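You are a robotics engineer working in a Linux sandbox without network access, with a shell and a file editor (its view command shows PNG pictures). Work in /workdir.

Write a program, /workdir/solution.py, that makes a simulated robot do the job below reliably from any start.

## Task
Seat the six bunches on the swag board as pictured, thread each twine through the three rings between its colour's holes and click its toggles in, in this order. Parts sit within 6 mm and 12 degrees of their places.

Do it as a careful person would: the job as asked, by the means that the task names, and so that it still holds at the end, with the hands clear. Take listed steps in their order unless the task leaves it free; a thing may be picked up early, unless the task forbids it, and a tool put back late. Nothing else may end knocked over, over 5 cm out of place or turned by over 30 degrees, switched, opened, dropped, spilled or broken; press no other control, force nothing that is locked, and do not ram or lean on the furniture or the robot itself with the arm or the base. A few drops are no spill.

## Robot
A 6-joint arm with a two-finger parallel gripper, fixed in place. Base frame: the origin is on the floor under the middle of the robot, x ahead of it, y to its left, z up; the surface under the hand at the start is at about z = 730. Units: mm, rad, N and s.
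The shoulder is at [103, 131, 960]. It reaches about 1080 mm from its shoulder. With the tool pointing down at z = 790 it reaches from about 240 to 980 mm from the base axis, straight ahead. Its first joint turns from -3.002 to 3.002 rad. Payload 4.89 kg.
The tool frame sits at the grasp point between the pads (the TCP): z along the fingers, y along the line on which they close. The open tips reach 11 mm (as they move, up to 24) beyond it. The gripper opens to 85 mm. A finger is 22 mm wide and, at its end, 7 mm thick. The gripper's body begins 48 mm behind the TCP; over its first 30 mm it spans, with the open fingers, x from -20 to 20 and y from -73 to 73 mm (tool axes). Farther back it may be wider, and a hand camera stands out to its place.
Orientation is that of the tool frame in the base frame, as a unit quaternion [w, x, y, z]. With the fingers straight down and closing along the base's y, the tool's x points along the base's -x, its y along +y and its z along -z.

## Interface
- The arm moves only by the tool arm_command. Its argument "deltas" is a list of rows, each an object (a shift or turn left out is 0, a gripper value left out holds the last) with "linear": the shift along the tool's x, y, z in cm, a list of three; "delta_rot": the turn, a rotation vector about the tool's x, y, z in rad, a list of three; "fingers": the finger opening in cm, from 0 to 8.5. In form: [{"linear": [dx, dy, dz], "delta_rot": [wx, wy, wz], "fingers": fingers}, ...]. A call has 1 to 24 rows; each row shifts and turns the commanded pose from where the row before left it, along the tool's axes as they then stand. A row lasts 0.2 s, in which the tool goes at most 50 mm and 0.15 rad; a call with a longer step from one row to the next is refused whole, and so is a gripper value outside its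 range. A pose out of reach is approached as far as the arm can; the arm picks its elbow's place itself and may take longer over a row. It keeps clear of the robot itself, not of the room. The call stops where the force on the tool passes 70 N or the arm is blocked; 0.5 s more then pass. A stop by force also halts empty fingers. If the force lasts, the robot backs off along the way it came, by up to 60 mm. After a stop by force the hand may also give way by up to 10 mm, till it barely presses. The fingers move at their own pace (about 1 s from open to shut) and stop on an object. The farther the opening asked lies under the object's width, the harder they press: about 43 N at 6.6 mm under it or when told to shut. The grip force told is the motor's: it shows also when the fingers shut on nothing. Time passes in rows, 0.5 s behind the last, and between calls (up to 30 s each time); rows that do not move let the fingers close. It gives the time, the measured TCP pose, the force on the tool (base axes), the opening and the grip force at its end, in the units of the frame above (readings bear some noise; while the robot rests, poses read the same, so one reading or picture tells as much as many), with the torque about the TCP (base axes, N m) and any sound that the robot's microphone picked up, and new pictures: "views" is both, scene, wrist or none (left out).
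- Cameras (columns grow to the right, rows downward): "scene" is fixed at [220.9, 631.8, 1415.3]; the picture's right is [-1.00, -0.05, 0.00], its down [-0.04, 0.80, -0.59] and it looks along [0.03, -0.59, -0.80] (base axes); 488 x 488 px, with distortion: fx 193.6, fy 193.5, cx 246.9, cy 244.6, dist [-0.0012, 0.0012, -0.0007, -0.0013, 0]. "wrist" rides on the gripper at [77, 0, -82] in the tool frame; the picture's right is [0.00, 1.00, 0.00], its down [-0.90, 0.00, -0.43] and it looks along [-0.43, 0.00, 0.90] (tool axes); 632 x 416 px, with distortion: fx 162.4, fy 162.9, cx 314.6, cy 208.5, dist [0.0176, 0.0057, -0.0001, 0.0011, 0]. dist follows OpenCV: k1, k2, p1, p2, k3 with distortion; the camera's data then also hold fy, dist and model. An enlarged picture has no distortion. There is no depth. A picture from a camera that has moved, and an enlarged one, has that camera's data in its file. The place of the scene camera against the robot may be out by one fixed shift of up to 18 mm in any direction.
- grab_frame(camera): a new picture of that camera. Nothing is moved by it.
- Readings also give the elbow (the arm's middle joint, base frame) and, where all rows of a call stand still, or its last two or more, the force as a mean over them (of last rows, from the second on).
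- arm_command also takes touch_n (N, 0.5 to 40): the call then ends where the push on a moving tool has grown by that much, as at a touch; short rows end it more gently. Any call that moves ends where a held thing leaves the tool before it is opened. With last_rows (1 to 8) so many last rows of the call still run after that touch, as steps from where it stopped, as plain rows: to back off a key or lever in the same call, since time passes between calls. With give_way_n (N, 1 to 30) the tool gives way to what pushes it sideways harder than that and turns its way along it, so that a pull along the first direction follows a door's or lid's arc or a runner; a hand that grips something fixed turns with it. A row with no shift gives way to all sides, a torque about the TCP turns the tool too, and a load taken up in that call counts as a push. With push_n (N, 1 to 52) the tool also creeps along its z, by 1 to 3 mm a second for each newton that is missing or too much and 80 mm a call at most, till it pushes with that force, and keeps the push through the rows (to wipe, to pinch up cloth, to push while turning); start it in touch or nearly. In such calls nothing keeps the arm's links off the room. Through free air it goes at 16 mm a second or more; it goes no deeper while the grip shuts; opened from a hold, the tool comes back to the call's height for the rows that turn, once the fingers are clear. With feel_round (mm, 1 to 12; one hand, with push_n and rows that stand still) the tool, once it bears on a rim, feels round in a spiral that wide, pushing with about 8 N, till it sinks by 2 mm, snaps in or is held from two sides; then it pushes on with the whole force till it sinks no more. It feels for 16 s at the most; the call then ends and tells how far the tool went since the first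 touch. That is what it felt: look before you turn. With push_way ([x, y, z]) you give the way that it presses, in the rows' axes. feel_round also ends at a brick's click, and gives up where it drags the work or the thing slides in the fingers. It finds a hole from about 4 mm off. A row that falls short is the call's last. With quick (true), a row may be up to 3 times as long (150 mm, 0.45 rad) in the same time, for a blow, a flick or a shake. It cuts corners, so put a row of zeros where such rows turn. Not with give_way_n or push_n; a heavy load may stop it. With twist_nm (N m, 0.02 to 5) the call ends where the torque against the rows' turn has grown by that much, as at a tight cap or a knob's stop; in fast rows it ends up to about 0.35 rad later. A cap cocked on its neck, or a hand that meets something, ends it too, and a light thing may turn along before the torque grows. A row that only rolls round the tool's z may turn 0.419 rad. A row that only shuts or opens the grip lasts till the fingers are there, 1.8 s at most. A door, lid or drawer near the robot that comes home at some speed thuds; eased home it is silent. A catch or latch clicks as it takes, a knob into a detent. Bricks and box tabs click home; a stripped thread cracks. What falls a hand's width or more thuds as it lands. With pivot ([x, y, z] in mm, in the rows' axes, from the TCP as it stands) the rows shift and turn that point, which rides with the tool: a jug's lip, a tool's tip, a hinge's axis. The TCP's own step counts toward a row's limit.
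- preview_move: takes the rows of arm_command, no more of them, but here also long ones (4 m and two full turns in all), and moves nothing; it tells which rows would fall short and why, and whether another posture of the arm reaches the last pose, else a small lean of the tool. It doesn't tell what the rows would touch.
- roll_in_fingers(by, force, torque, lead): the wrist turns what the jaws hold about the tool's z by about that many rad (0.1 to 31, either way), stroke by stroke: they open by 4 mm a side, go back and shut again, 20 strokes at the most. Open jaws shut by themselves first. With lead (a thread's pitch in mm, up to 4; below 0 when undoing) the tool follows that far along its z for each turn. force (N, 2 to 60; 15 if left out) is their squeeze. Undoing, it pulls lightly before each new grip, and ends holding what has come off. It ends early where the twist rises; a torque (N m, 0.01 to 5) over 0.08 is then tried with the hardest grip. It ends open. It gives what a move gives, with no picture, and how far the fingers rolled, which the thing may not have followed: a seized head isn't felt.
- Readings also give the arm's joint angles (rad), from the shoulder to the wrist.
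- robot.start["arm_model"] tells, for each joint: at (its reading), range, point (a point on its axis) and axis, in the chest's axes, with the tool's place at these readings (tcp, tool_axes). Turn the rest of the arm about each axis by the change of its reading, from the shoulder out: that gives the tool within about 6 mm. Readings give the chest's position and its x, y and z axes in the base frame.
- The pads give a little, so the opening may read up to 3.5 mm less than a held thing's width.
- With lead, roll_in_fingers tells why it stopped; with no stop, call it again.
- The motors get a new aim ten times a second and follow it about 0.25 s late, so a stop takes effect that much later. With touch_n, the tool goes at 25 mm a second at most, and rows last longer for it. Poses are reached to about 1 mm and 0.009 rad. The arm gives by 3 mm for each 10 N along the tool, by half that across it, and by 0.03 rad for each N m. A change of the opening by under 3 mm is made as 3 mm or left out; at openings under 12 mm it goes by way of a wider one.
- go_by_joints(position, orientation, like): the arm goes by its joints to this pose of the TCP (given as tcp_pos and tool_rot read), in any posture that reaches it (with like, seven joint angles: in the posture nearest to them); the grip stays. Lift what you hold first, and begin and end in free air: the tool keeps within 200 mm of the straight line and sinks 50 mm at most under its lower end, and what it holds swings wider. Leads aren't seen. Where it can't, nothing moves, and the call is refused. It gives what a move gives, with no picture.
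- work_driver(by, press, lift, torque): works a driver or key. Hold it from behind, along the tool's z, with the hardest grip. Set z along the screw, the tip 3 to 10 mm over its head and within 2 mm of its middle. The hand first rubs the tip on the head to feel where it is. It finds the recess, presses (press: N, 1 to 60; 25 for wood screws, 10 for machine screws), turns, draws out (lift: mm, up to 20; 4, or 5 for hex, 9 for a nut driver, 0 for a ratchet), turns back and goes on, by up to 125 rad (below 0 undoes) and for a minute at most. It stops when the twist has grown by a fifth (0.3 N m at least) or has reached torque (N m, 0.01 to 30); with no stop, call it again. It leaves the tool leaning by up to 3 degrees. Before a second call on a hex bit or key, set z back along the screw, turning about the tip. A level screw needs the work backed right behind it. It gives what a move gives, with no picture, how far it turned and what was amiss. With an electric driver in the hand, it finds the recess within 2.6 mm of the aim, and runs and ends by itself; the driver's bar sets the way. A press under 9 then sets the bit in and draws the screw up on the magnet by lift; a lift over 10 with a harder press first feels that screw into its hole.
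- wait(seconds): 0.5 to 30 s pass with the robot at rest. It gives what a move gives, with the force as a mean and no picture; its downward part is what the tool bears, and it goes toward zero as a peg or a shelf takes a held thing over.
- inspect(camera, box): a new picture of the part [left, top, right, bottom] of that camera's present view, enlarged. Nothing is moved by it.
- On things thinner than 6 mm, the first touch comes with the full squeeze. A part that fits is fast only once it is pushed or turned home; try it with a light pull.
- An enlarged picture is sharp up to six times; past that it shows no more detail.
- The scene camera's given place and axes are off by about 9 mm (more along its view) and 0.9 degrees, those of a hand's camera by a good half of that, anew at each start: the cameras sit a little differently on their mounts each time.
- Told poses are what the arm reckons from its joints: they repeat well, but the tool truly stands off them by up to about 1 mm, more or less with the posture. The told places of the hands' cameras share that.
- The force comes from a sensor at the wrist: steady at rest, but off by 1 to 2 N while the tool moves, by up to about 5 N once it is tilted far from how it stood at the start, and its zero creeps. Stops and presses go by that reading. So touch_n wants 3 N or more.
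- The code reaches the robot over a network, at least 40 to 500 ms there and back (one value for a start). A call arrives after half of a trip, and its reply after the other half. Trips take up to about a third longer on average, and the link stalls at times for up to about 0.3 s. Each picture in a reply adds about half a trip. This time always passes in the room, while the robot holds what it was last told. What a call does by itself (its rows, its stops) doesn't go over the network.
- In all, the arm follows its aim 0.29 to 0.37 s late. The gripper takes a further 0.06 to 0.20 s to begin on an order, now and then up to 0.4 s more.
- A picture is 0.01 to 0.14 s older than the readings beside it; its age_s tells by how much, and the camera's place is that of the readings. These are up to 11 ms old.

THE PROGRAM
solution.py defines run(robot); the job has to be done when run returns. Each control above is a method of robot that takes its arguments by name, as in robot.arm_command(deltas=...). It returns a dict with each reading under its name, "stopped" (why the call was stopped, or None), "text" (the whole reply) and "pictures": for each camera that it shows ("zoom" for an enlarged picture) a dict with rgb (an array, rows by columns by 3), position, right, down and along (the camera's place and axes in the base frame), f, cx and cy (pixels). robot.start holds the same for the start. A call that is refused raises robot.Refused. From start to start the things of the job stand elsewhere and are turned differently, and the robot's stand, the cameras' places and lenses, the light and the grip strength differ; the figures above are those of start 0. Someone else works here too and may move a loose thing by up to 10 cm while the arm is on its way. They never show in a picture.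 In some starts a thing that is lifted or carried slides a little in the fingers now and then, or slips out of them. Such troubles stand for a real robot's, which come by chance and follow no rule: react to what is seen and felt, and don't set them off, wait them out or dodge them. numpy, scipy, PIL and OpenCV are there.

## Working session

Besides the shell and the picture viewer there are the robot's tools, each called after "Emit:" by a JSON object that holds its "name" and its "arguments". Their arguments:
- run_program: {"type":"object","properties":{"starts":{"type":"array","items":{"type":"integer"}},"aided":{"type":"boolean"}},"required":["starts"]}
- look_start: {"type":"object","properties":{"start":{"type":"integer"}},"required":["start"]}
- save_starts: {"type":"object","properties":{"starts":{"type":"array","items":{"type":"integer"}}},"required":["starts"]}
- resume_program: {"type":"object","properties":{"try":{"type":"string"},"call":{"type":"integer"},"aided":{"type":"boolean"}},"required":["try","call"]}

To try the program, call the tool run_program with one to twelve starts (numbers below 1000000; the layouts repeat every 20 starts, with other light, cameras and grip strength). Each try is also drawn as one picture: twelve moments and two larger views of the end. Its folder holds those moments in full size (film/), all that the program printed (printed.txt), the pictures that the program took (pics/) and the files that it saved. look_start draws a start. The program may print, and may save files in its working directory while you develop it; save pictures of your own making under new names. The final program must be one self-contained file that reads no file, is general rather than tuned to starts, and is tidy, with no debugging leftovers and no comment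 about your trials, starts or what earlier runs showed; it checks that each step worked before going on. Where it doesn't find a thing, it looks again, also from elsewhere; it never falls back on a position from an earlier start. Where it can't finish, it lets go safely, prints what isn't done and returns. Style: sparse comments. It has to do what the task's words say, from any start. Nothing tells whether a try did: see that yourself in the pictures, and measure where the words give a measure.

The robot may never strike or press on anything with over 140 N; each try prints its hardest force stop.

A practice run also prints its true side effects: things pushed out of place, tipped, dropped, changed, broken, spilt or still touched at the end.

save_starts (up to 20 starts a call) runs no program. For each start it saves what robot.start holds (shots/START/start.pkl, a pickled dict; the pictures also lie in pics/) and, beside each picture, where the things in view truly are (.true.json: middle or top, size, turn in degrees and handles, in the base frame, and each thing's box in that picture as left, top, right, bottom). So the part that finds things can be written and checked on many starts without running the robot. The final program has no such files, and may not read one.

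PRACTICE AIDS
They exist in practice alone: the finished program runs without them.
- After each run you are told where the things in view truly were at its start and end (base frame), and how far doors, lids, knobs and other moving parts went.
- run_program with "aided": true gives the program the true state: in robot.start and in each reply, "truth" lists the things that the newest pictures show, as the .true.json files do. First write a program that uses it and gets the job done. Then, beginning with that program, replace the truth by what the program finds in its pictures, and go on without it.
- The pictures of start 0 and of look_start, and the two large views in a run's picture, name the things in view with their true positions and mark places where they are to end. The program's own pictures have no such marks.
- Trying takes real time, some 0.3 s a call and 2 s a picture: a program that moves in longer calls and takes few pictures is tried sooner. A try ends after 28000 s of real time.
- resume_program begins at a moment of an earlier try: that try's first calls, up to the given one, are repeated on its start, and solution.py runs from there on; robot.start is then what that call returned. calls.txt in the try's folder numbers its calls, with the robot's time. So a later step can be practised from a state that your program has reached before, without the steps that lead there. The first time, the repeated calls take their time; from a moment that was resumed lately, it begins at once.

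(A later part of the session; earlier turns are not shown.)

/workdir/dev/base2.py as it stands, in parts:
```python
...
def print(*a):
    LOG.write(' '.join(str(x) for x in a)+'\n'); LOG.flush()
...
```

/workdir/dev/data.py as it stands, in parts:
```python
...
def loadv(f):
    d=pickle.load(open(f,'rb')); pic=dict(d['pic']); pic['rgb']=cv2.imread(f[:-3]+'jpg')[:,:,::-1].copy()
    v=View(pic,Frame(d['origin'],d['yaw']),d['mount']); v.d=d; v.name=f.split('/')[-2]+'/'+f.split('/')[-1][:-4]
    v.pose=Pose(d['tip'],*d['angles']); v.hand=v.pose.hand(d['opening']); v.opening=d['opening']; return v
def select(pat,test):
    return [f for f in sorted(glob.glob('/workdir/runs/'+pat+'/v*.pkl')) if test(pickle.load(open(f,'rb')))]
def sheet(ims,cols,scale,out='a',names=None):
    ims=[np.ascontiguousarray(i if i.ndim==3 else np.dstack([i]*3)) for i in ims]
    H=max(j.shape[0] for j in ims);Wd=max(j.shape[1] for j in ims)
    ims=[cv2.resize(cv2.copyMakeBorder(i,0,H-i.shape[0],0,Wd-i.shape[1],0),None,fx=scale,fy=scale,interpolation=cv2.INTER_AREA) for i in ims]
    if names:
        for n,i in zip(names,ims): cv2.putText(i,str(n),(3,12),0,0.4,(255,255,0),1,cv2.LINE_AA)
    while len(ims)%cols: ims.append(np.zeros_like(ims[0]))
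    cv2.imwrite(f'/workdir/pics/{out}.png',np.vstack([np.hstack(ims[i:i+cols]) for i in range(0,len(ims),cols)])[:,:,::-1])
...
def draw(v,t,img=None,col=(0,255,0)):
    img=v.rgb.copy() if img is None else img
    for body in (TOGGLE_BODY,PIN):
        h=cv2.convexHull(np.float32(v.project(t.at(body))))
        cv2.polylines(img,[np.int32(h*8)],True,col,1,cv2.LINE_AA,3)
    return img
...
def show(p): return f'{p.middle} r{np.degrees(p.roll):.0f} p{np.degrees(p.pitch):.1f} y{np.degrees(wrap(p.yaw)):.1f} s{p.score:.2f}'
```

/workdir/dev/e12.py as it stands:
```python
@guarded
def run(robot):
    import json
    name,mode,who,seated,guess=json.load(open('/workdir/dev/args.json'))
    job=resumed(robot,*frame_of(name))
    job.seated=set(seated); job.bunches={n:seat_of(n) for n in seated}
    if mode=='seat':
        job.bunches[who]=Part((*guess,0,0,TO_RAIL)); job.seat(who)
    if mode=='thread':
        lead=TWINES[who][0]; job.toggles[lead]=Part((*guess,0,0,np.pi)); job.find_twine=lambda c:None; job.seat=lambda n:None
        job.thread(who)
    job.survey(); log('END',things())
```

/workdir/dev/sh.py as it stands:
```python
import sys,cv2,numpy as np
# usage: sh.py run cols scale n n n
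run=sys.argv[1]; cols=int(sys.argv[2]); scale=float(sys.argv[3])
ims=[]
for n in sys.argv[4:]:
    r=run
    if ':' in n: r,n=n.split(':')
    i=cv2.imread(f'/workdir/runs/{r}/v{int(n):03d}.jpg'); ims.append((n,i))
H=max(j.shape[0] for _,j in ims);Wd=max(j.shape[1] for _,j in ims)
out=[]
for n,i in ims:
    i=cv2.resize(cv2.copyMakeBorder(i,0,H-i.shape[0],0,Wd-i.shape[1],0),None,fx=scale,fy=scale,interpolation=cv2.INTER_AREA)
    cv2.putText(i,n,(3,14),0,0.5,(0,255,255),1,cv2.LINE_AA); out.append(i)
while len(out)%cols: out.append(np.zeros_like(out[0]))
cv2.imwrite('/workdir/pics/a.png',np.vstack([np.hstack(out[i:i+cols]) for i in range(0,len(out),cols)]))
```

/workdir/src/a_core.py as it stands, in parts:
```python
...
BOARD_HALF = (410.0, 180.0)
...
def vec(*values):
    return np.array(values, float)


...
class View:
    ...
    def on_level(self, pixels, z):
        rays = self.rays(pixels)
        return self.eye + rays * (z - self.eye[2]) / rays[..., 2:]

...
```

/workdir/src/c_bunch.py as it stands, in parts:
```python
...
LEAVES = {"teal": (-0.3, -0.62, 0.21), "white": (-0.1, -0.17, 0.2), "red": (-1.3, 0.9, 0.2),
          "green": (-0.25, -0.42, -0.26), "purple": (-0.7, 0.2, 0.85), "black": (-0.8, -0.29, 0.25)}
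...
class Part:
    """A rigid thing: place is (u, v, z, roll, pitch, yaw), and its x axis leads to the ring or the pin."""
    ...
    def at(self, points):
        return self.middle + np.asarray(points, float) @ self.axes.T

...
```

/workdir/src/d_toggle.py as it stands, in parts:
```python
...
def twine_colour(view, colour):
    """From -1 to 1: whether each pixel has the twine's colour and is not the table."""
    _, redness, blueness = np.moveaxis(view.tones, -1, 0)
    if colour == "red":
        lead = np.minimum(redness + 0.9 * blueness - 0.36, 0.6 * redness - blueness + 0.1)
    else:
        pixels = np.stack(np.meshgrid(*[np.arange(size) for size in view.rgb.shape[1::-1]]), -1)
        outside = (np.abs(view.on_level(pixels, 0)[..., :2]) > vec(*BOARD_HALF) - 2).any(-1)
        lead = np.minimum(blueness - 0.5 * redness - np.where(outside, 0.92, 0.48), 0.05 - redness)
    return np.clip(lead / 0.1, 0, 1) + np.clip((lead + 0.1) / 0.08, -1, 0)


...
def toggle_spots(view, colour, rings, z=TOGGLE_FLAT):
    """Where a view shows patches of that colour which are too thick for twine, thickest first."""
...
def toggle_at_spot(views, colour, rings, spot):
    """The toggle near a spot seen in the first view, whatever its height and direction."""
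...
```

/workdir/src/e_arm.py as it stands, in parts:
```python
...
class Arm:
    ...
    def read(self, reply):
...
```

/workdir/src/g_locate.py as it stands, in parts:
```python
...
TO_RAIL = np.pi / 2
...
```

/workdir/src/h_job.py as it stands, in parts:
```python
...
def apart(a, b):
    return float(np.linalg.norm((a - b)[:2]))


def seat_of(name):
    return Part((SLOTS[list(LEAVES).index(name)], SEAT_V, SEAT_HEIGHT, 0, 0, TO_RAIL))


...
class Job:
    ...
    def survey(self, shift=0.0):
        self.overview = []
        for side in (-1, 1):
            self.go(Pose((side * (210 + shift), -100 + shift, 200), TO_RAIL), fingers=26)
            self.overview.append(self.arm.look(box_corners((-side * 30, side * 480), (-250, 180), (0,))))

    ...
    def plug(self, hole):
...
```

Emit:
{"name": "run_program", "arguments": {"starts": [20,24,25,26,27,28,29,31], "aided": true}}

```text
start 20: the program ran to its end; ended at 966 s after 666 calls; force stops 0; side effects: none; picture: runs/034_start20/film.png
truly, at the start (base frame, mm): ringed willow bunch middle [539.0, -366.0, 759.0], turned 45.0 degrees; ringed bud bunch middle [688.0, -217.0, 759.0], turned 45.0 degrees; ringed berry bunch middle [391.0, -514.0, 759.0], turned 45.0 degrees; ringed fern bunch middle [762.0, -143.0, 759.0], turned 45.0 degrees; ringed heather bunch middle [465.0, -440.0, 759.0], turned 45.0 degrees; ringed eucalyptus bunch middle [614.0, -292.0, 759.0], turned 45.0 degrees; red twine middle [251.0, -520.0, 743.0]; red toggle middle [334.0, -633.0, 747.0], turned 45.0 degrees; red toggle middle [365.0, -602.0, 747.0], turned 45.0 degrees; blue twine middle [767.0, -3.0, 743.0]; blue toggle middle [881.0, -85.0, 747.0], turned 45.0 degrees; blue toggle middle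 [850.0, -117.0, 747.0], turned 45.0 degrees; swag board middle [509.0, -261.0, 743.0], turned 45.0 degrees
truly, at the end (base frame, mm): ringed willow bunch middle [260.0, -402.0, 759.0], turned 45.0 degrees; ringed bud bunch middle [323.0, -337.0, 759.0], turned 44.0 degrees; ringed berry bunch middle [388.0, -276.0, 759.0], turned 45.0 degrees; ringed fern bunch middle [523.0, -142.0, 759.0], turned 45.0 degrees; ringed heather bunch middle [586.0, -77.0, 759.0], turned 45.0 degrees; ringed eucalyptus bunch middle [650.0, -14.0, 759.0], turned 45.0 degrees; red twine middle [259.0, -327.0, 754.0]; red toggle middle [153.0, -393.0, 767.0], turned 150.0 degrees; red toggle middle [377.0, -169.0, 767.0], turned 171.0 degrees; blue twine middle [577.0, -12.0, 754.0]; blue toggle middle [641.0, 95.0, 767.0], turned -106.0 degrees; blue toggle middle [417.0, -129.0, 767.0], turned -105.0 degrees; swag board middle [509.0, -261.0, 743.0], turned 45.0 degrees; swag leaflet middle [809.0, -484.0, 863.0], turned -146.0 degrees
Done: six bunches seated, two twines threaded, four toggles in.

start 24: the program ran to its end; ended at 1237 s after 749 calls; force stops 0; side effects: none; picture: runs/034_start24/film.png
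truly, at the start (base frame, mm): ringed willow bunch middle [610.0, -437.0, 759.0], turned 45.0 degrees; ringed bud bunch middle [759.0, -288.0, 759.0], turned 45.0 degrees; ringed berry bunch middle [462.0, -585.0, 759.0], turned 45.0 degrees; ringed fern bunch middle [833.0, -214.0, 759.0], turned 45.0 degrees; ringed heather bunch middle [536.0, -511.0, 759.0], turned 45.0 degrees; ringed eucalyptus bunch middle [684.0, -362.0, 759.0], turned 45.0 degrees; red twine middle [322.0, -590.0, 743.0]; red toggle middle [404.0, -704.0, 747.0], turned 45.0 degrees; red toggle middle [435.0, -673.0, 747.0], turned 45.0 degrees; blue twine middle [838.0, -74.0, 743.0]; blue toggle middle [951.0, -156.0, 747.0], turned 45.0 degrees; blue toggle middle [920.0, -187.0, 747.0], turned 45.0 degrees; swag board middle [580.0, -332.0, 743.0], turned 45.0 degrees
truly, at the end (base frame, mm): ringed willow bunch middle [332.0, -474.0, 759.0], turned 45.0 degrees; ringed bud bunch middle [396.0, -410.0, 759.0], turned 45.0 degrees; ringed berry bunch middle [459.0, -346.0, 759.0], turned 45.0 degrees; ringed fern bunch middle [594.0, -212.0, 759.0], turned 45.0 degrees; ringed heather bunch middle [655.0, -146.0, 759.0], turned 45.0 degrees; ringed eucalyptus bunch middle [721.0, -85.0, 759.0], turned 45.0 degrees; red twine middle [333.0, -399.0, 756.0]; red toggle middle [224.0, -464.0, 767.0], turned -180.0 degrees; red toggle middle [448.0, -240.0, 767.0], turned 111.0 degrees; blue twine middle [644.0, -88.0, 756.0]; blue toggle middle [712.0, 24.0, 767.0], turned -131.0 degrees; blue toggle middle [487.0, -200.0, 767.0], turned -108.0 degrees; swag board middle [580.0, -332.0, 743.0], turned 45.0 degrees
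Done: six bunches seated, two twines threaded, four toggles in.

start 25: the program ran to its end; ended at 1226 s after 818 calls; force stops 0; side effects: none; picture: runs/034_start25/film.png
truly, at the start (base frame, mm): ringed willow bunch middle [504.0, -472.0, 759.0], turned 45.0 degrees; ringed bud bunch middle [653.0, -323.0, 759.0], turned 45.0 degrees; ringed berry bunch middle [356.0, -620.0, 759.0], turned 45.0 degrees; ringed fern bunch middle [727.0, -249.0, 759.0], turned 45.0 degrees; ringed heather bunch middle [430.0, -546.0, 759.0], turned 45.0 degrees; ringed eucalyptus bunch middle [578.0, -398.0, 759.0], turned 45.0 degrees; red twine middle [216.0, -626.0, 743.0]; red toggle middle [298.0, -739.0, 747.0], turned 45.0 degrees; red toggle middle [329.0, -708.0, 747.0], turned 45.0 degrees; blue twine middle [732.0, -109.0, 743.0]; blue toggle middle [845.0, -192.0, 747.0], turned 45.0 degrees; blue toggle middle [814.0, -223.0, 747.0], turned 45.0 degrees
truly, at the end (base frame, mm): ringed willow bunch middle [225.0, -509.0, 759.0], turned 45.0 degrees; ringed bud bunch middle [290.0, -445.0, 759.0], turned 44.0 degrees; ringed berry bunch middle [353.0, -382.0, 759.0], turned 45.0 degrees; ringed fern bunch middle [489.0, -247.0, 759.0], turned 45.0 degrees; ringed heather bunch middle [552.0, -184.0, 759.0], turned 45.0 degrees; ringed eucalyptus bunch middle [615.0, -120.0, 759.0], turned 45.0 degrees; red twine middle [221.0, -434.0, 755.0]; red toggle middle [342.0, -275.0, 767.0], turned -10.0 degrees; blue twine middle [542.0, -117.0, 755.0]; blue toggle middle [606.0, -11.0, 767.0], turned -134.0 degrees; blue toggle middle [381.0, -235.0, 767.0], turned -19.0 degrees; swag board middle [474.0, -368.0, 743.0], turned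 45.0 degrees
Done: six bunches seated, two twines threaded, four toggles in.

start 26: the program ran to its end; ended at 1103 s after 762 calls; force stops 0; side effects: none; picture: runs/034_start26/film.png
truly, at the start (base frame, mm): ringed willow bunch middle [539.0, -437.0, 759.0], turned 45.0 degrees; ringed bud bunch middle [688.0, -288.0, 759.0], turned 45.0 degrees; ringed berry bunch middle [391.0, -585.0, 759.0], turned 45.0 degrees; ringed fern bunch middle [762.0, -214.0, 759.0], turned 45.0 degrees; ringed heather bunch middle [465.0, -511.0, 759.0], turned 45.0 degrees; ringed eucalyptus bunch middle [614.0, -362.0, 759.0], turned 45.0 degrees; red twine middle [251.0, -590.0, 743.0]; red toggle middle [334.0, -704.0, 747.0], turned 45.0 degrees; red toggle middle [365.0, -673.0, 747.0], turned 45.0 degrees; blue twine middle [767.0, -74.0, 743.0]; blue toggle middle [881.0, -156.0, 747.0], turned 45.0 degrees; blue toggle middle [850.0, -187.0, 747.0], turned 45.0 degrees
truly, at the end (base frame, mm): ringed willow bunch middle [261.0, -473.0, 759.0], turned 45.0 degrees; ringed bud bunch middle [325.0, -410.0, 759.0], turned 45.0 degrees; ringed berry bunch middle [389.0, -345.0, 759.0], turned 45.0 degrees; ringed fern bunch middle [523.0, -212.0, 759.0], turned 45.0 degrees; ringed heather bunch middle [588.0, -148.0, 759.0], turned 45.0 degrees; ringed eucalyptus bunch middle [651.0, -84.0, 759.0], turned 45.0 degrees; red twine middle [263.0, -398.0, 755.0]; red toggle middle [153.0, -464.0, 767.0], turned 177.0 degrees; red toggle middle [377.0, -240.0, 767.0], turned -129.0 degrees; blue twine middle [577.0, -81.0, 754.0]; blue toggle middle [641.0, 24.0, 767.0], turned -75.0 degrees; blue toggle middle [417.0, -200.0, 767.0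], turned -139.0 degrees; swag board middle [509.0, -332.0, 743.0], turned 45.0 degrees
Done: six bunches seated, two twines threaded, four toggles in.

start 27: the program ran to its end; ended at 1149 s after 625 calls; force stops 0; side effects: none; picture: runs/034_start27/film.png
truly, at the start (base frame, mm): ringed willow bunch middle [504.0, -472.0, 759.0], turned 45.0 degrees; ringed bud bunch middle [653.0, -323.0, 759.0], turned 45.0 degrees; ringed berry bunch middle [356.0, -620.0, 759.0], turned 45.0 degrees; ringed fern bunch middle [727.0, -249.0, 759.0], turned 45.0 degrees; ringed heather bunch middle [430.0, -546.0, 759.0], turned 45.0 degrees; ringed eucalyptus bunch middle [578.0, -398.0, 759.0], turned 45.0 degrees; red twine middle [216.0, -626.0, 743.0]; red toggle middle [298.0, -739.0, 747.0], turned 45.0 degrees; red toggle middle [329.0, -708.0, 747.0], turned 45.0 degrees; blue twine middle [732.0, -109.0, 743.0]; blue toggle middle [845.0, -192.0, 747.0], turned 45.0 degrees; blue toggle middle [814.0, -223.0, 747.0], turned 45.0 degrees
truly, at the end (base frame, mm): ringed willow bunch middle [227.0, -509.0, 759.0], turned 45.0 degrees; ringed bud bunch middle [290.0, -445.0, 759.0], turned 45.0 degrees; ringed berry bunch middle [354.0, -381.0, 759.0], turned 45.0 degrees; ringed fern bunch middle [488.0, -246.0, 759.0], turned 45.0 degrees; ringed heather bunch middle [552.0, -183.0, 759.0], turned 45.0 degrees; ringed eucalyptus bunch middle [615.0, -119.0, 759.0], turned 45.0 degrees; red twine middle [222.0, -435.0, 755.0]; red toggle middle [118.0, -499.0, 767.0], turned 173.0 degrees; red toggle middle [342.0, -275.0, 767.0], turned 110.0 degrees; blue twine middle [618.0, -101.0, 743.0]; blue toggle middle [737.0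, -39.0, 740.0], turned 30.0 degrees; blue toggle middle [421.0, -230.0, 747.0], turned -45.0 degrees; swag board middle [474.0, -368.0, 743.0], turned 45.0 degrees
Stopped: a blue toggle was not found
Not done: click in the inner blue toggle; click in the outer blue toggle

start 28: the program ran to its end; ended at 1275 s after 847 calls; force stops 0; side effects: none; picture: runs/034_start28/film.png
truly, at the start (base frame, mm): ringed willow bunch middle [575.0, -543.0, 759.0], turned 45.0 degrees; ringed bud bunch middle [723.0, -394.0, 759.0], turned 45.0 degrees; ringed berry bunch middle [426.0, -691.0, 759.0], turned 45.0 degrees; ringed fern bunch middle [816.0, -317.0, 759.0], turned 51.0 degrees; ringed heather bunch middle [501.0, -617.0, 759.0], turned 45.0 degrees; ringed eucalyptus bunch middle [649.0, -468.0, 759.0], turned 45.0 degrees; red twine middle [287.0, -696.0, 743.0]; red toggle middle [369.0, -810.0, 747.0], turned 45.0 degrees; red toggle middle [400.0, -779.0, 747.0], turned 45.0 degrees; blue twine middle [803.0, -180.0, 743.0]; blue toggle middle [916.0, -262.0, 747.0], turned 45.0 degrees; blue toggle middle [885.0, -293.0, 747.0], turned 45.0 degrees; swag board middle [545.0, -438.0, 743.0], turned 45.0 degrees
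truly, at the end (base frame, mm): ringed willow bunch middle [296.0, -580.0, 759.0], turned 45.0 degrees; ringed bud bunch middle [359.0, -515.0, 759.0], turned 45.0 degrees; ringed berry bunch middle [424.0, -453.0, 759.0], turned 45.0 degrees; ringed fern bunch middle [559.0, -318.0, 759.0], turned 45.0 degrees; ringed heather bunch middle [622.0, -255.0, 759.0], turned 45.0 degrees; ringed eucalyptus bunch middle [687.0, -191.0, 759.0], turned 45.0 degrees; red twine middle [295.0, -506.0, 756.0]; red toggle middle [188.0, -570.0, 766.0], turned -165.0 degrees; red toggle middle [412.0, -346.0, 767.0], turned 111.0 degrees; blue twine middle [612.0, -191.0, 756.0]; blue toggle middle [676.0, -82.0, 767.0], turned -133.0 degrees; blue toggle middle [452.0, -306.0, 767.0], turned -21.0 degrees; swag board middle [545.0, -438.0, 743.0], turned 45.0 degrees; swag leaflet middle [880.0, -641.0, 863.0], turned -119.0 degrees
Done: six bunches seated, two twines threaded, four toggles in.

start 29: the program ran to its end; ended at 986 s after 655 calls; force stops 0; side effects: none; picture: runs/034_start29/film.png
truly, at the start (base frame, mm): ringed willow bunch middle [610.0, -507.0, 759.0], turned 45.0 degrees; ringed bud bunch middle [759.0, -359.0, 759.0], turned 45.0 degrees; ringed berry bunch middle [462.0, -656.0, 759.0], turned 45.0 degrees; ringed fern bunch middle [833.0, -284.0, 759.0], turned 45.0 degrees; ringed heather bunch middle [536.0, -582.0, 759.0], turned 45.0 degrees; ringed eucalyptus bunch middle [684.0, -433.0, 759.0], turned 45.0 degrees; red twine middle [322.0, -661.0, 743.0]; red toggle middle [404.0, -774.0, 747.0], turned 45.0 degrees; red toggle middle [435.0, -743.0, 747.0], turned 45.0 degrees; blue twine middle [838.0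, -145.0, 743.0]; blue toggle middle [951.0, -227.0, 747.0], turned 45.0 degrees; blue toggle middle [920.0, -258.0, 747.0], turned 45.0 degrees; swag board middle [580.0, -403.0, 743.0], turned 45.0 degrees
truly, at the end (base frame, mm): ringed willow bunch middle [332.0, -543.0, 759.0], turned 45.0 degrees; ringed bud bunch middle [396.0, -480.0, 759.0], turned 46.0 degrees; ringed berry bunch middle [458.0, -416.0, 759.0], turned 44.0 degrees; ringed fern bunch middle [594.0, -282.0, 759.0], turned 46.0 degrees; ringed heather bunch middle [658.0, -219.0, 759.0], turned 45.0 degrees; ringed eucalyptus bunch middle [721.0, -155.0, 759.0], turned 45.0 degrees; red twine middle [333.0, -469.0, 756.0]; red toggle middle [224.0, -535.0, 767.0], turned -136.0 degrees; red toggle middle [448.0, -310.0, 767.0], turned 111.0 degrees; blue twine middle [646.0, -155.0, 756.0]; blue toggle middle [711.0, -46.0, 767.0], turned -135.0 degrees; blue toggle middle [487.0, -271.0, 767.0], turned 101.0 degrees; swag board middle [580.0, -403.0, 743.0], turned 45.0 degrees
Done: six bunches seated, two twines threaded, four toggles in.

start 31: the program ran to its end; ended at 1000 s after 657 calls; force stops 0; side effects: none; picture: runs/034_start31/film.png
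truly, at the start (base frame, mm): ringed willow bunch middle [433.0, -472.0, 759.0], turned 45.0 degrees; ringed bud bunch middle [582.0, -323.0, 759.0], turned 45.0 degrees; ringed berry bunch middle [285.0, -621.0, 759.0], turned 45.0 degrees; ringed fern bunch middle [656.0, -249.0, 759.0], turned 45.0 degrees; ringed heather bunch middle [359.0, -546.0, 759.0], turned 45.0 degrees; ringed eucalyptus bunch middle [508.0, -398.0, 759.0], turned 45.0 degrees; red twine middle [145.0, -626.0, 743.0]; red toggle middle [228.0, -739.0, 747.0], turned 45.0 degrees; red toggle middle [259.0, -708.0, 747.0], turned 45.0 degrees; blue twine middle [661.0, -109.0, 743.0]; blue toggle middle [775.0, -192.0, 747.0], turned 45.0 degrees; blue toggle middle [744.0, -223.0, 747.0], turned 45.0 degrees; swag board middle [403.0, -368.0, 743.0], turned 45.0 degrees
truly, at the end (base frame, mm): ringed willow bunch middle [156.0, -510.0, 759.0], turned 45.0 degrees; ringed bud bunch middle [220.0, -447.0, 759.0], turned 44.0 degrees; ringed berry bunch middle [282.0, -382.0, 759.0], turned 45.0 degrees; ringed fern bunch middle [416.0, -247.0, 759.0], turned 45.0 degrees; ringed heather bunch middle [479.0, -182.0, 759.0], turned 45.0 degrees; ringed eucalyptus bunch middle [544.0, -120.0, 759.0], turned 45.0 degrees; red twine middle [156.0, -436.0, 756.0]; red toggle middle [47.0, -500.0, 767.0], turned 150.0 degrees; red toggle middle [271.0, -275.0, 767.0], turned 171.0 degrees; blue twine middle [468.0, -123.0, 755.0]; blue toggle middle [535.0, -12.0, 767.0], turned -134.0 degrees; blue toggle middle [311.0, -236.0, 767.0], turned -105.0 degrees; swag board middle [403.0, -368.0, 743.0], turned 45.0 degrees; swag leaflet middle [708.0, -589.0, 863.0], turned -133.0 degrees
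Done: six bunches seated, two twines threaded, four toggles in.
```

```bash
cd /workdir && dev/sm 034
```

```text
034_start20: DONE | seats 8 feed 6 draw 8 fetch 1 tow 1 roll 1 line 0 ins 4 press 0 snap 4 miss 0 drop 3 lost 0 short 1 cannot 7 cpu 70
034_start24: DONE | seats 8 feed 7 draw 6 fetch 8 tow 0 roll 3 line 2 ins 4 press 1 snap 4 miss 1 drop 4 lost 0 short 1 cannot 2 cpu 95
034_start25: DONE | seats 8 feed 7 draw 9 fetch 9 tow 4 roll 3 line 4 ins 4 press 0 snap 4 miss 1 drop 6 lost 0 short 1 cannot 4 cpu 100
034_start26: DONE | seats 7 feed 8 draw 8 fetch 3 tow 0 roll 2 line 0 ins 6 press 0 snap 4 miss 0 drop 6 lost 0 short 2 cannot 5 cpu 81
034_start27: FAILED ['click in the inner blue toggle', 'click in the outer blue toggle'] | seats 7 feed 6 draw 9 fetch 2 tow 2 roll 0 line 1 ins 3 press 0 snap 2 miss 1 drop 3 lost 2 short 0 cannot 4 cpu 75
034_start28: DONE | seats 7 feed 8 draw 7 fetch 15 tow 8 roll 4 line 7 ins 4 press 2 snap 4 miss 1 drop 3 lost 0 short 3 cannot 2 cpu 117
034_start29: DONE | seats 7 feed 6 draw 7 fetch 3 tow 1 roll 2 line 1 ins 4 press 0 snap 4 miss 0 drop 3 lost 0 short 1 cannot 0 cpu 75
034_start31: DONE | seats 7 feed 7 draw 7 fetch 0 tow 1 roll 0 line 0 ins 4 press 0 snap 4 miss 0 drop 2 lost 1 short 0 cannot 8 cpu 70
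```

```bash
cd /workdir && grep -E '^[^#]|STOP|look' runs/034_start27/log.txt | dev/f 130 | sed -n '/plug 3/,$p' | sed -e 's/work\/g\///' | head -70
```

```text
>> #552 plug 3
#554 look v162 plug/find_toggle/g/mt/look_at
#556 look v163 plug/find_toggle/g/mt/look_at
<< #556 mt = [ 387.6 -134.6 6.5] r0 p0.0 y-89.9 s0.97 | blue e [1.7 0.2 1.6] 0 90
#559 look v164 plug/take_toggle/_take2/g/take
<< #561 take = Hold([-6. -0. -0.5],52)
>> #562 insert 3 Hold([-6. -0. -0.5],52)
DROP at [352.8 102.7 63.5] [93.7 -0.1 -0.1] plug/g/insert
#572 look v165 plug/find_toggle/g/mt/look_at
<< #572 mt = None
#574 look v166 plug/find_toggle/toggle_candidates/look_at
#576 look v167 plug/find_toggle/g/mt/look_at
#578 look v168 plug/find_toggle/g/mt/look_at
#580 look v169 plug/find_toggle/g/mt/look_at
#582 look v170 plug/find_toggle/g/mt/look_at
#584 look v171 plug/find_toggle/g/mt/look_at
#586 look v172 plug/find_toggle/g/mt/look_at
<< #586 mt = None
>> #586 survey 0.00
#588 look v173 plug/find_toggle/toggle_candidates/g/survey
#590 look v174 plug/find_toggle/toggle_candidates/g/survey
#592 look v175 plug/find_toggle/g/mt/look_at
<< #592 mt = None
#594 look v176 plug/find_toggle/g/mt/look_at
#596 look v177 plug/find_toggle/g/mt/look_at
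#598 look v178 plug/find_toggle/g/mt/look_at
#600 look v179 plug/find_toggle/g/mt/look_at
#602 look v180 plug/find_toggle/g/mt/look_at
#604 look v181 plug/find_toggle/g/mt/look_at
<< #604 mt = None
>> #604 survey 60.00
#606 look v182 plug/find_toggle/toggle_candidates/g/survey
#608 look v183 plug/find_toggle/toggle_candidates/g/survey
#610 look v184 plug/find_toggle/g/mt/look_at
#612 look v185 plug/find_toggle/g/mt/look_at
#614 look v186 plug/find_toggle/g/mt/look_at
#616 look v187 plug/find_toggle/g/mt/look_at
#618 look v188 plug/find_toggle/g/mt/look_at
#620 look v189 plug/find_toggle/g/mt/look_at
<< #620 mt = None
FAILED ['click in the inner blue toggle', 'click in the outer blue toggle']
FRAME [473.71, -366.43, 742.09] 45.02184544046392 [-0.1587, 2.2885, 3.6426, 0.0005, -0.0067, -0.0071] cpu 75.933402329
#623 look v190 
#625 look v191 
END [('willow', ([-275.2, 73.7, 16.9]), 0, 0), ('bud', ([-185.4, 74.4, 16.9]), 0, 0), ('berry', ([-94.9, 74.4, 16.9]), 0, 0), ('fe
```

```bash
cd /workdir && python3 dev/sh.py 034_start27 3 0.8 166 167 168 169 170 172
```

```text
(no output)
```

View /workdir/pics/a.png

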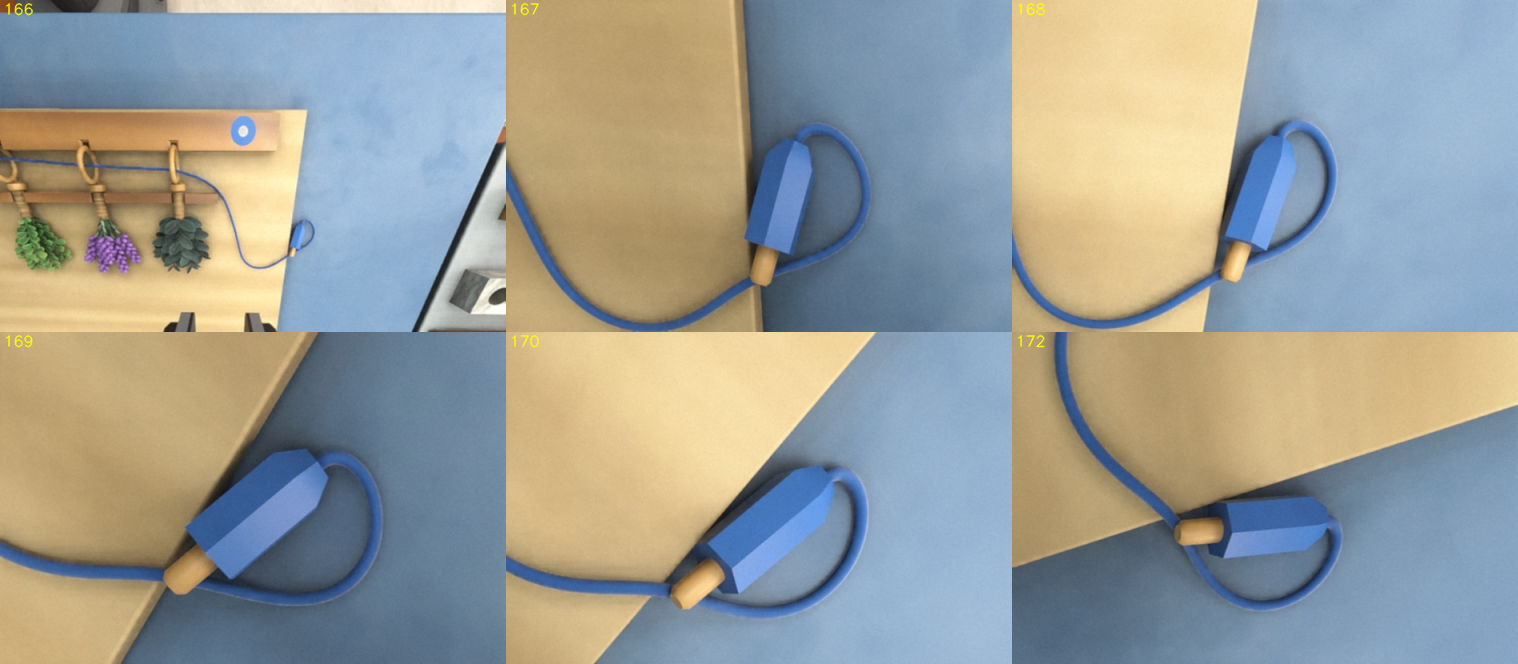

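```bash
cd /workdir && cat > dev/t_tab.py <<'EOF'
exec(open('/workdir/dev/data.py').read())
np.set_printoptions(precision=2)
ims=[]
for n in (167,168,169,172):
    v=loadv(f'/workdir/runs/034_start27/v{n:03d}.pkl')
    T=v.tones
    pixels = np.stack(np.meshgrid(*[np.arange(size) for size in v.rgb.shape[1::-1]]), -1)
    out=(np.abs(v.on_level(pixels,0)[...,:2])>vec(*BOARD_HALF)+8).any(-1)
    tab=np.median(T[out],0); print(n,tab,np.percentile(T[out],[5,95],axis=0))
    d=T-tab
    ims+=[v.rgb,np.uint8(128+127*twine_colour(v,'blue')),np.uint8(np.clip(128+500*d[...,2],0,255)),np.uint8(np.clip(128+500*d[...,1],0,255))]
    if n==167:
        for p in ((335,240),(360,250),(420,150),(400,250),(500,200),(320,380),(60,320)): print(p,T[p[1],p[0]],v.rgb[p[1],p[0]])
sheet(ims,4,0.6)
EOF
python3 dev/t_tab.py
```

```text
167 [-0.11 -0.34  0.49] [[-0.56 -0.44  0.47]
 [ 0.06 -0.31  0.68]]
(335, 240) [-0.52 -0.63  0.79] [ 57  93 151]
(360, 250) [-0.08 -0.39  0.66] [114 146 203]
(420, 150) [-0.18 -0.34  0.49] [107 132 154]
(400, 250) [-0.39 -0.34  0.52] [ 85 105 129]
(500, 200) [-0.07 -0.34  0.49] [120 148 172]
(320, 380) [-0.82 -0.15  0.3 ] [59 61 60]
(60, 320) [-0.4  -0.    0.04] [123 106  76]
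168 [-0.16 -0.29  0.44] [[-0.4  -0.4   0.43]
 [-0.11 -0.27  0.62]]
169 [-0.32 -0.35  0.49] [[-0.71 -0.53  0.47]
 [-0.17 -0.32  0.74]]
172 [-0.07 -0.33  0.48] [[-0.47 -0.49  0.46]
 [ 0.03 -0.3   0.7 ]]
```

View /workdir/pics/a.png

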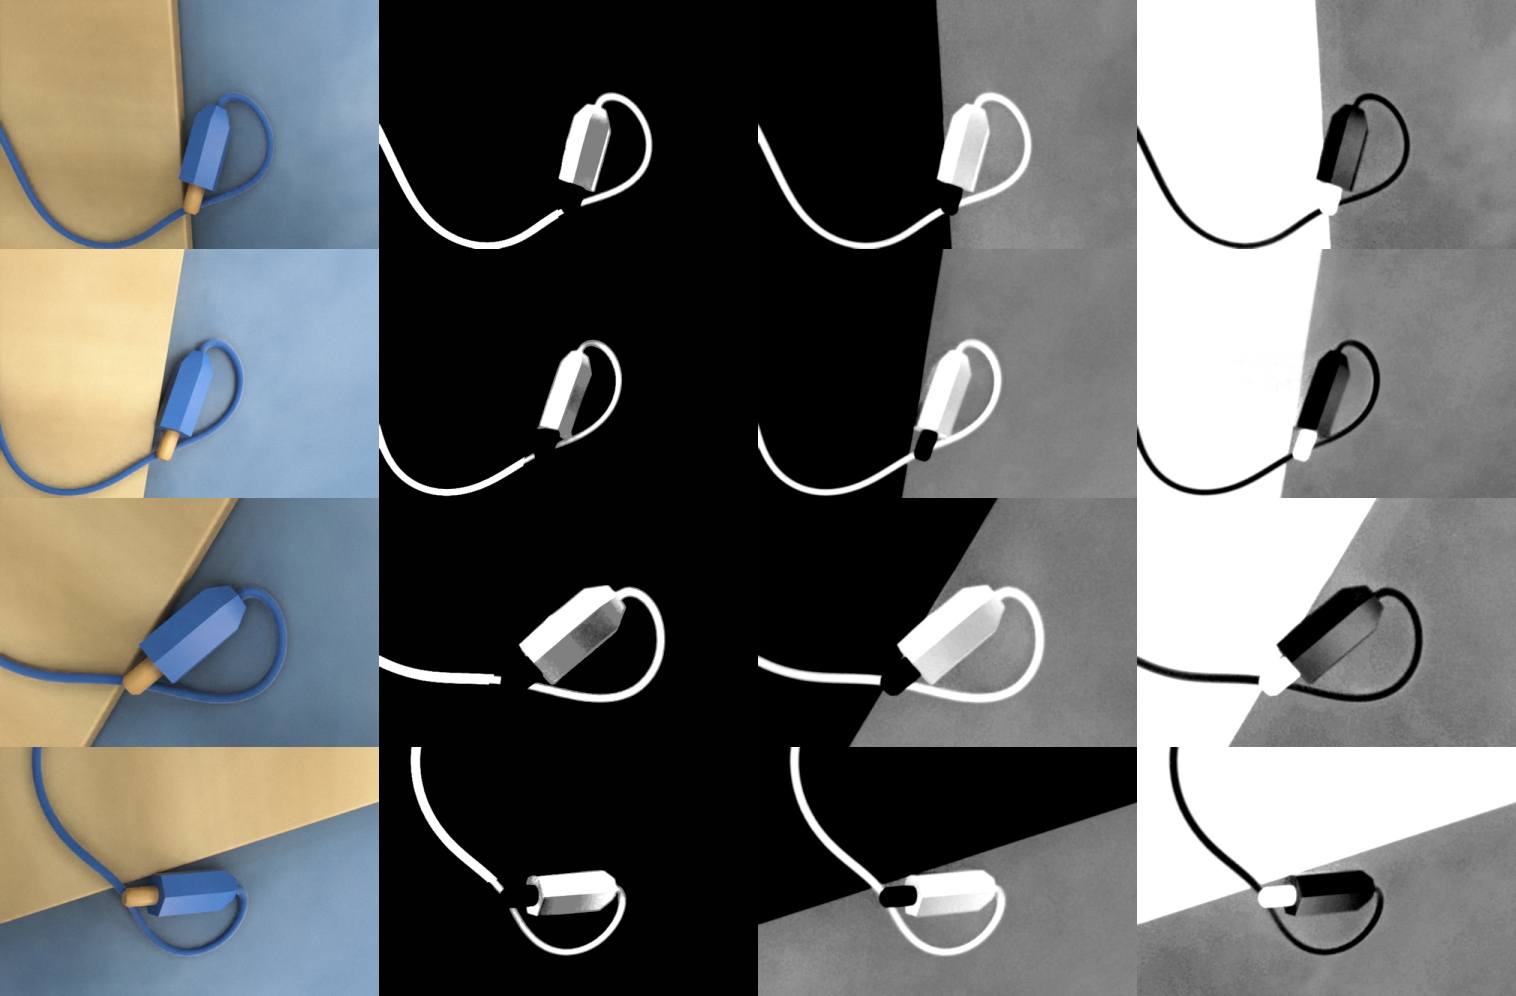

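```bash
cd /workdir && cat > dev/t_tab2.py <<'EOF'
exec(open('/workdir/dev/data.py').read())
np.set_printoptions(precision=2)
for d in sorted(glob.glob('/workdir/runs/02[789]_*')+glob.glob('/workdir/runs/034_*')):
    R=[]
    for f in select(d.split('/')[-1],lambda p:('survey' in p['who'] or 'measure_toggle' in p['who']) and p['tip'][0]>200)[:14]:
        v=loadv(f); T=v.tones
        pixels = np.stack(np.meshgrid(*[np.arange(size) for size in v.rgb.shape[1::-1]]), -1)
        b=(np.abs(v.on_level(pixels,0)[...,:2])-vec(*BOARD_HALF)).max(-1)
        out=(b>6)&(b<70)&(v.free>0.5)
        x=T[...,2]-0.5*T[...,1]
        if out.sum()>3000:
            m=np.median(x[out]); R.append((m,np.percentile(x[out],95)-m,np.percentile(x[out],99.5)-m,np.percentile(T[...,2][out],99.5)-np.median(T[...,2][out])))
    R=np.array(R)
    if len(R): print(d[-11:],len(R),R.min(0)[0].round(2),R.max(0))
EOF
python3 dev/t_tab2.py
```

```text
027_start11 11 0.58 [0.7  0.08 0.09 0.06]
027_start12 11 0.59 [0.72 0.06 0.08 0.05]
/027_start6 11 0.55 [0.68 0.08 0.09 0.07]
/027_start7 11 0.54 [0.71 0.07 0.08 0.05]
/027_start8 11 0.59 [0.68 0.08 0.09 0.05]
/027_start9 11 0.59 [0.71 0.05 0.07 0.04]
028_start13 11 0.58 [0.68 0.07 0.08 0.06]
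028_start14 11 0.57 [0.71 0.08 0.09 0.06]
028_start15 11 0.57 [0.67 0.08 0.09 0.06]
028_start17 11 0.57 [0.69 0.09 0.1  0.07]
028_start19 11 0.58 [0.68 0.09 0.11 0.07]
028_start38 10 0.6 [0.7  0.07 0.08 0.05]
029_start21 3 0.71 [0.72 0.06 0.07 0.04]
029_start22 3 0.69 [0.69 0.08 0.1  0.07]
029_start23 13 0.57 [0.69 0.08 0.09 0.06]
029_start30 12 0.57 [0.69 0.06 0.08 0.05]
029_start34 7 0.59 [0.68 0.08 0.09 0.06]
029_start36 11 0.59 [0.7  0.06 0.07 0.05]
034_start20 11 0.6 [0.7  0.12 0.14 0.09]
034_start24 12 0.59 [0.74 0.04 0.06 0.05]
034_start25 12 0.57 [0.69 0.07 0.08 0.05]
034_start26 12 0.58 [0.69 0.07 0.08 0.06]
034_start27 13 0.56 [0.68 0.07 0.08 0.05]
034_start28 13 0.6 [0.72 0.09 0.1  0.07]
034_start29 13 0.54 [0.67 0.07 0.08 0.05]
034_start31 13 0.58 [0.71 0.07 0.09 0.06]
```

```bash
cd /workdir && python3 - <<'EOF'
def sub(f,a,b):
    s=open(f).read(); assert s.count(a)==1,(f,a,s.count(a))
    open(f,'w').write(s.replace(a,b))
sub('src/d_toggle.py','''        lead = np.minimum(blueness - 0.5 * redness - np.where(outside, 0.92, 0.48), 0.05 - redness)
''','''        table = blueness[outside & (blueness > 0.3) & (blueness < 0.65)]
        bluer = 2.5 * (blueness - (np.median(table) if len(table) > 500 else 0.5) - 0.1)
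        lead = np.minimum(np.where(outside, bluer, blueness - 0.5 * redness - 0.48), 0.05 - redness)
''')
EOF
cat > dev/t_tab3.py <<'EOF'
exec(open('/workdir/dev/data.py').read())
rings=[seat_of(n) for n in LEAVES]; ims=[]
for a,b in ((167,168),(169,170),(171,172)):
    vs=[loadv(f'/workdir/runs/034_start27/v{n:03d}.pkl') for n in (a,b)]
    sp=toggle_spots(vs[0],'blue',rings); print(sp)
    t=toggle_at_spot(vs,'blue',rings,sp[0]); print(show(t),t.at((4.5,0,0)),[x for x in vs[0].d['truth'] if 'blue toggle' in x[0]])
    ims+=[draw(v,t) for v in vs]
# false spots in surveys
n=0
for f in select('0[23][478]_*',lambda p:'survey' in p['who'] and p['tip'][0]>0)[::2]:
    v=loadv(f); tr=[x[1] for x in v.d['truth'] if 'blue toggle' in x[0]]
    bad=[s for s in toggle_spots(v,'blue',rings) if (np.abs(s[:2])<vec(*BOARD_HALF)+70).all() and (np.abs(s[:2])>vec(*BOARD_HALF)-10).any() and all(apart(s,t)>20 for t in tr)]
    n+=1
    if bad: print(v.name,bad)
print(n)
sheet(ims,3,0.6)
EOF
python3 dev/t_tab3.py
```

```text
[array([422. ,  50.8,   6.5])]
[420.2  49.6  -1.4] r14 p19.7 y-103.9 s0.98 [419.1  45.5   0.1] [('blue toggle', array([417.7,  45.2,  -2.1]), -15, 106), ('blue toggle', array([ 59.3, 133.7,   4.9]), -90, 90)]
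[array([421.3,  51.3,   6.5])]
[420.2  49.2  -1.1] r9 p17.6 y-104.8 s0.94 [419.1  45.1   0.3] [('blue toggle', array([417.7,  45.2,  -2.1]), -15, 106), ('blue toggle', array([ 59.3, 133.7,   4.9]), -90, 90)]
[array([420.1,  51.3,   6.5])]
[420.2  49.6  -2. ] r-1 p15.1 y-103.9 s0.94 [419.1  45.4  -0.8] [('blue toggle', array([417.7,  45.2,  -2.1]), -15, 106), ('blue toggle', array([ 59.3, 133.7,   4.9]), -90, 90)]
21
```

```bash
cd /workdir && python3 - <<'EOF'
s=open('dev/e12.py').read()
s=s.replace("    job.survey(); log","""    if mode=='plug':
        for h,g in zip(who,guess): job.toggles[h]=Part((*g,0,0,TO_RAIL))
        for h in who: job.plug(h)
    job.survey(); log""")
open('dev/e12.py','w').write(s)
EOF
dev/mk e12; echo '["034_start27","plug",[3,2],["teal","white","red","green","purple","black"],[[353,103,10],[55,150,20]]]' > dev/args.json; grep -E '^[^#]|STOP' runs/034_start28/log.txt | dev/f 110 | sed -n '/thread red/,$p' | grep -E 'mt =|DROP|>> .*(tow|roll|line|nudge|lay|feed|plug|thread)|take = None|best_grip' | sed -E 's/(>> #[0-9]+ [a-z_]+) .*/\1/; s/ \| .*//' | awk '{printf "%s%s", ($3=="mt"?"\n":" ; "), $0}' | sed -e 's/[<>][<>] #[0-9]* //g' | cut -c1-190 | head -70
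```

```text
 ; thread
mt = [-342.6 -134.3 6.5] r0 p0.0 y-90.1 s0.99 ; feed
mt = [-283.3 129.8 9.6] r12 p20.3 y0.6 s0.98 ; best_grip = [Pose([-254.3 132. 15.7],[ 9.4 10. 22.4]), pin, 12.00] ; lay
mt = [-230.4 156. 22.5] r0 p0.0 y-0.6 s1.00 ; feed
mt = [-194. 128.8 9.5] r-5 p21.8 y-20.9 s0.96 ; tow ; roll_over
mt = [-192.6 124.2 10.4] r-25 p22.9 y-9.9 s0.99 ; best_grip = [Pose([-166.2 118.1 16.2],[-16.3 -0.3 -14.7]), pin, 12.00] ; lay
mt = [-141.3 157.1 22.5] r0 p0.0 y-4.9 s1.00 ; feed
mt = [-103.8 127.4 9.9] r-6 p21.6 y-8.6 s0.95 ; best_grip = [Pose([-78.1 123.5 14.4],[-8.6 -2.4 0. ]), pin, 12.00] ; lay
mt = [-59.6 158. 22.5] r0 p0.0 y38.7 s0.99 ; thread
mt = [ 343. -134.5 6.5] r0 p0.0 y-89.7 s0.99 ; feed
mt = [282.9 126.7 10.6] r9 p22.9 y-178.2 s0.95 ; best_grip = [Pose([257.1 125.2 15.7],[-175.1 -0.9 7.4]), pin, 12.00] ; lay
mt = [230.6 158.6 22.5] r0 p0.0 y-172.9 s0.99 ; feed ; DROP at [230.8 128.4 27. ] [-174.9 0.1 -0. ] work/g/thread/g/feed
mt = [223.1 131.3 6.5] r0 p0.0 y-161.8 s0.91 ; tow ; roll_over
mt = [225.3 124.2 6.5] r0 p0.0 y-161.5 s0.98 ; tow ; line_up
mt = [227.6 119.1 6.5] r0 p0.0 y-178.0 s0.95 ; line_up
mt = [227.5 119.7 6.5] r0 p0.0 y-176.9 s0.99 ; line_up
mt = [227.7 119.9 6.5] r0 p0.0 y-176.4 s0.99 ; best_grip = [Pose([199.2 118.1 8.1],[-176.4 36. 0. ]), pin, 12.00] ; take = None
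mt = [227.8 119.8 6.5] r0 p0.0 y-176.3 s0.97 ; nudge
mt = [225.5 120.3 6.5] r0 p0.0 y-177.4 s0.98 ; tow ; best_grip = [Pose([254. 122.2 2.5],[2.6 0. 8. ]), twine, 12.00]
mt = [227.8 118.9 6.5] r0 p0.0 y-173.0 s0.98 ; line_up
mt = [227.9 119.8 6.5] r0 p0.0 y-177.3 s0.98 ; best_grip = [Pose([199.4 118.4 8.1],[-177.3 36. 0. ]), pin, 12.00] ; lay
mt = [231. 156.2 22.5] r0 p0.0 y-179.4 s0.99 ; feed ; DROP at [230.8 127.9 21.8] [-174.9 0.2 0.2] work/g/thread/g/feed
mt = [222.7 122.2 6.5] r0 p0.0 y-169.9 s0.98 ; tow ; best_grip = [Pose([251.4 127.1 7.3],[10.1 24. 16. ]), twine, 12.00]
mt = [228.9 119.6 6.5] r0 p0.0 y-167.3 s0.98 ; line_up
mt = [228.6 120.9 6.5] r0 p0.0 y-176.3 s0.98 ; tow ; best_grip = [Pose([200.1 118.9 5.5],[-176.3 24. 8. ]), pin, 12.00] ; lay
mt = [230.3 158.2 22.5] r0 p0.0 y-175.7 s0.98 ; feed
mt = [193.3 125.4 9.2] r19 p18.5 y158.4 s0.97 ; tow ; roll_over ; line_up ; tow ; best_grip = [Pose([166.6 137.4 14.2],[153.2 7.2 -15.2]), pin, 12.00] ; lay
mt = [138.8 159.5 22.5] r0 p0.0 y-179.3 s0.99 ; feed
mt = [103.6 130.5 10.4] r-31 p22.5 y-173.6 s0.97 ; best_grip = [Pose([ 76.4 128.9 16.1],[-179.9 -0.7 -14.8]), pin, 12.00] ; lay ; DROP at [ 37.8 128.7 30.2] [180. -0.6 -14.7] work/g/thread/g
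mt = [ 62.9 133.6 6.5] r0 p0.0 y-177.4 s0.94 ; plug
mt = [-386.4 -134.2 6.5] r0 p0.0 y-91.9 s0.97 ; plug
mt = [-59.8 158. 22.5] r0 p0.0 y38.9 s0.99 ; plug
mt = [ 387.4 -134.7 6.5] r0 p0.0 y-89.7 s0.99 ; plug
mt = [ 63.1 133.9 6.5] r0 p0.0 y-178.6 s0.87 ; roll_over
mt = [ 63.1 126.4 6.5] r0 p0.0 y-179.9 s0.99 ; line_up
mt = [ 63. 124.4 6.5] r0 p0.0 y-179.2 s0.99 ; best_grip = [Pose([ 35.9 124.7 4.1],[-179.2 0. -16. ]), pin, 12.00] ; lay
mt = [ 49.6 154.4 22.5] r0 p0.0 y124.9 s0.99 ; plug ; plug ; plug ; plug
```

Emit:
{"name": "resume_program", "arguments": {"try": "034_start27", "call": 570, "aided": true}}

```text
start 27: the program ran to its end; ended at 1301 s after 125 calls; force stops 0; side effects: none; picture: runs/035_start27/film.png
truly, at the start (base frame, mm): ringed willow bunch middle [504.0, -472.0, 759.0], turned 45.0 degrees; ringed bud bunch middle [653.0, -323.0, 759.0], turned 45.0 degrees; ringed berry bunch middle [356.0, -620.0, 759.0], turned 45.0 degrees; ringed fern bunch middle [727.0, -249.0, 759.0], turned 45.0 degrees; ringed heather bunch middle [430.0, -546.0, 759.0], turned 45.0 degrees; ringed eucalyptus bunch middle [578.0, -398.0, 759.0], turned 45.0 degrees; red twine middle [216.0, -626.0, 743.0]; red toggle middle [298.0, -739.0, 747.0], turned 45.0 degrees; red toggle middle [329.0, -708.0, 747.0], turned 45.0 degrees; blue twine middle [732.0, -109.0, 743.0]; blue toggle middle [845.0, -192.0, 747.0], turned 45.0 degrees; blue toggle middle [814.0, -223.0, 747.0], turned 45.0 degrees
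truly, at the end (base frame, mm): ringed willow bunch middle [227.0, -509.0, 759.0], turned 45.0 degrees; ringed bud bunch middle [290.0, -445.0, 759.0], turned 45.0 degrees; ringed berry bunch middle [354.0, -381.0, 759.0], turned 45.0 degrees; ringed fern bunch middle [488.0, -246.0, 759.0], turned 45.0 degrees; ringed heather bunch middle [552.0, -183.0, 759.0], turned 45.0 degrees; ringed eucalyptus bunch middle [615.0, -119.0, 759.0], turned 45.0 degrees; red twine middle [222.0, -434.0, 755.0]; red toggle middle [118.0, -499.0, 767.0], turned 173.0 degrees; red toggle middle [342.0, -275.0, 767.0], turned 110.0 degrees; blue twine middle [539.0, -112.0, 755.0]; blue toggle middle [606.0, -11.0, 767.0], turned 45.0 degrees; blue toggle middle [382.0, -235.0, 767.0], turned 39.0 degrees; swag board middle [474.0, -368.0, 743.0], turned 45.0 degrees; swag leaflet middle [711.0, -678.0, 863.0], turned -149.0 degrees
```

```bash
cd /workdir && cat src/[a-h]_*.py > /tmp/all.py && python3 -m pyflakes /tmp/all.py; awk 'length>120 {print FILENAME":"FNR": "$0}' src/*.py; python3 - <<'EOF'
import re,ast
s=open('/tmp/all.py').read()
t=ast.parse(s)
names=set()
for n in ast.walk(t):
    if isinstance(n,(ast.FunctionDef,ast.ClassDef)): names.add(n.name)
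for n in t.body:
    if isinstance(n,ast.Assign):
        for x in ast.walk(n.targets[0]):
            if isinstance(x,ast.Name): names.add(x.id)
print([n for n in names if len(re.findall(r'\b'+n+r'\b',s))<2])
EOF
```

```text
src/e_arm.py:175:         pixels = self.camera().project(np.vstack([points + margin * side for side in np.vstack([np.eye(3), -np.eye(3)])]))
src/f_room.py:7: BODY_BOXES = vec(((-20, -68, -102), (20, 68, -70)), ((-42, -45, -300), (42, 45, -102)), ((45, -40, -130), (100, 40, -92)))
src/f_room.py:104:                 edge = station - FINGER_HALF_WIDTH * np.sign(station - (first + last) / 2) * (by_pin or abs(station) > 5)
src/f_room.py:133:         for (turned, ahead, wide), aside, rise in product(((0, FINGER_HALF_WIDTH, 4.5), (np.pi / 2, FINGER_THICKNESS, 8.5)),
src/h_job.py:217:                 [130] + [apart(spot, seat_of(name).at(LEAF_OFFSET)) for other, spot in spots.items() if other != name])))
src/h_job.py:276:             return ToggleMatch([view], HOLES[hole][0], list(self.bunches.values()), toggle.middle).quality(toggle.place) > 0.3
src/h_job.py:297:             return [(vec(side * (SLOTS[-1] + 80), v, 0), TO_RAIL + side * turned) for v, turned in ((60, 0.9), (10, 0.4), (60, 1.5))]
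src/h_job.py:302:         return sorted(places, key=lambda place: self.steep_grip(hole, Part((*(place[0] + TOGGLE_FLAT * UP), 0, 0, place[1]))) is None)
src/h_job.py:307:         lifts = 0.4 - (np.sin(pitches)[:, None] * TOGGLE_SECTIONS[:, 0] - np.cos(pitches)[:, None] * TOGGLE_SECTIONS[:, 1]).min(1)
src/h_job.py:320:             self.carry(down if apart(self.arm.aim.tip, down.tip) < 4 else self.arm.aim.at_height(down.tip[2]), step=4, touch_n=4)
src/h_job.py:380:             if off.max() > 6.5 and self.roll_over(hole, toggle, point) or off.max() > 1.5 and self.line_up(hole, toggle):
src/h_job.py:422:         if lying_flat(toggle) and clearances([grip], 21, self.obstacles(hole))[0] > 0.5 and self.arm.can(*self.way_to(self.arm.in_range(grip))):
src/h_job.py:436:         at_hand = apart(toggle.middle, vec(ring.middle[0] + side * 46, HOLE_V, 0)) < 18 and abs(wrap(toggle.yaw - ahead)) < 0.5
src/h_job.py:445:         if self.carry(arm.aim.at_height(height), step=10) and self.carry(*way, before.at_height(height), before, step=18):
src/h_job.py:525:         starts = [standing_in(hole, lift).place + vec(0, 0, 0, roll, 0, 0) for lift in (0, 2, 4, 7) for roll in (0, 0.35, 0.7)]
src/h_job.py:551:             ends = [hold.pose(near, yaw, -hold.lean), hold.pose(over + 18 * UP, yaw, -np.pi / 2), hold.pose(over, yaw, -np.pi / 2)]
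['carried', '__call__', 'on_plane', 'run']
python3.13: No module named pyflakes
```

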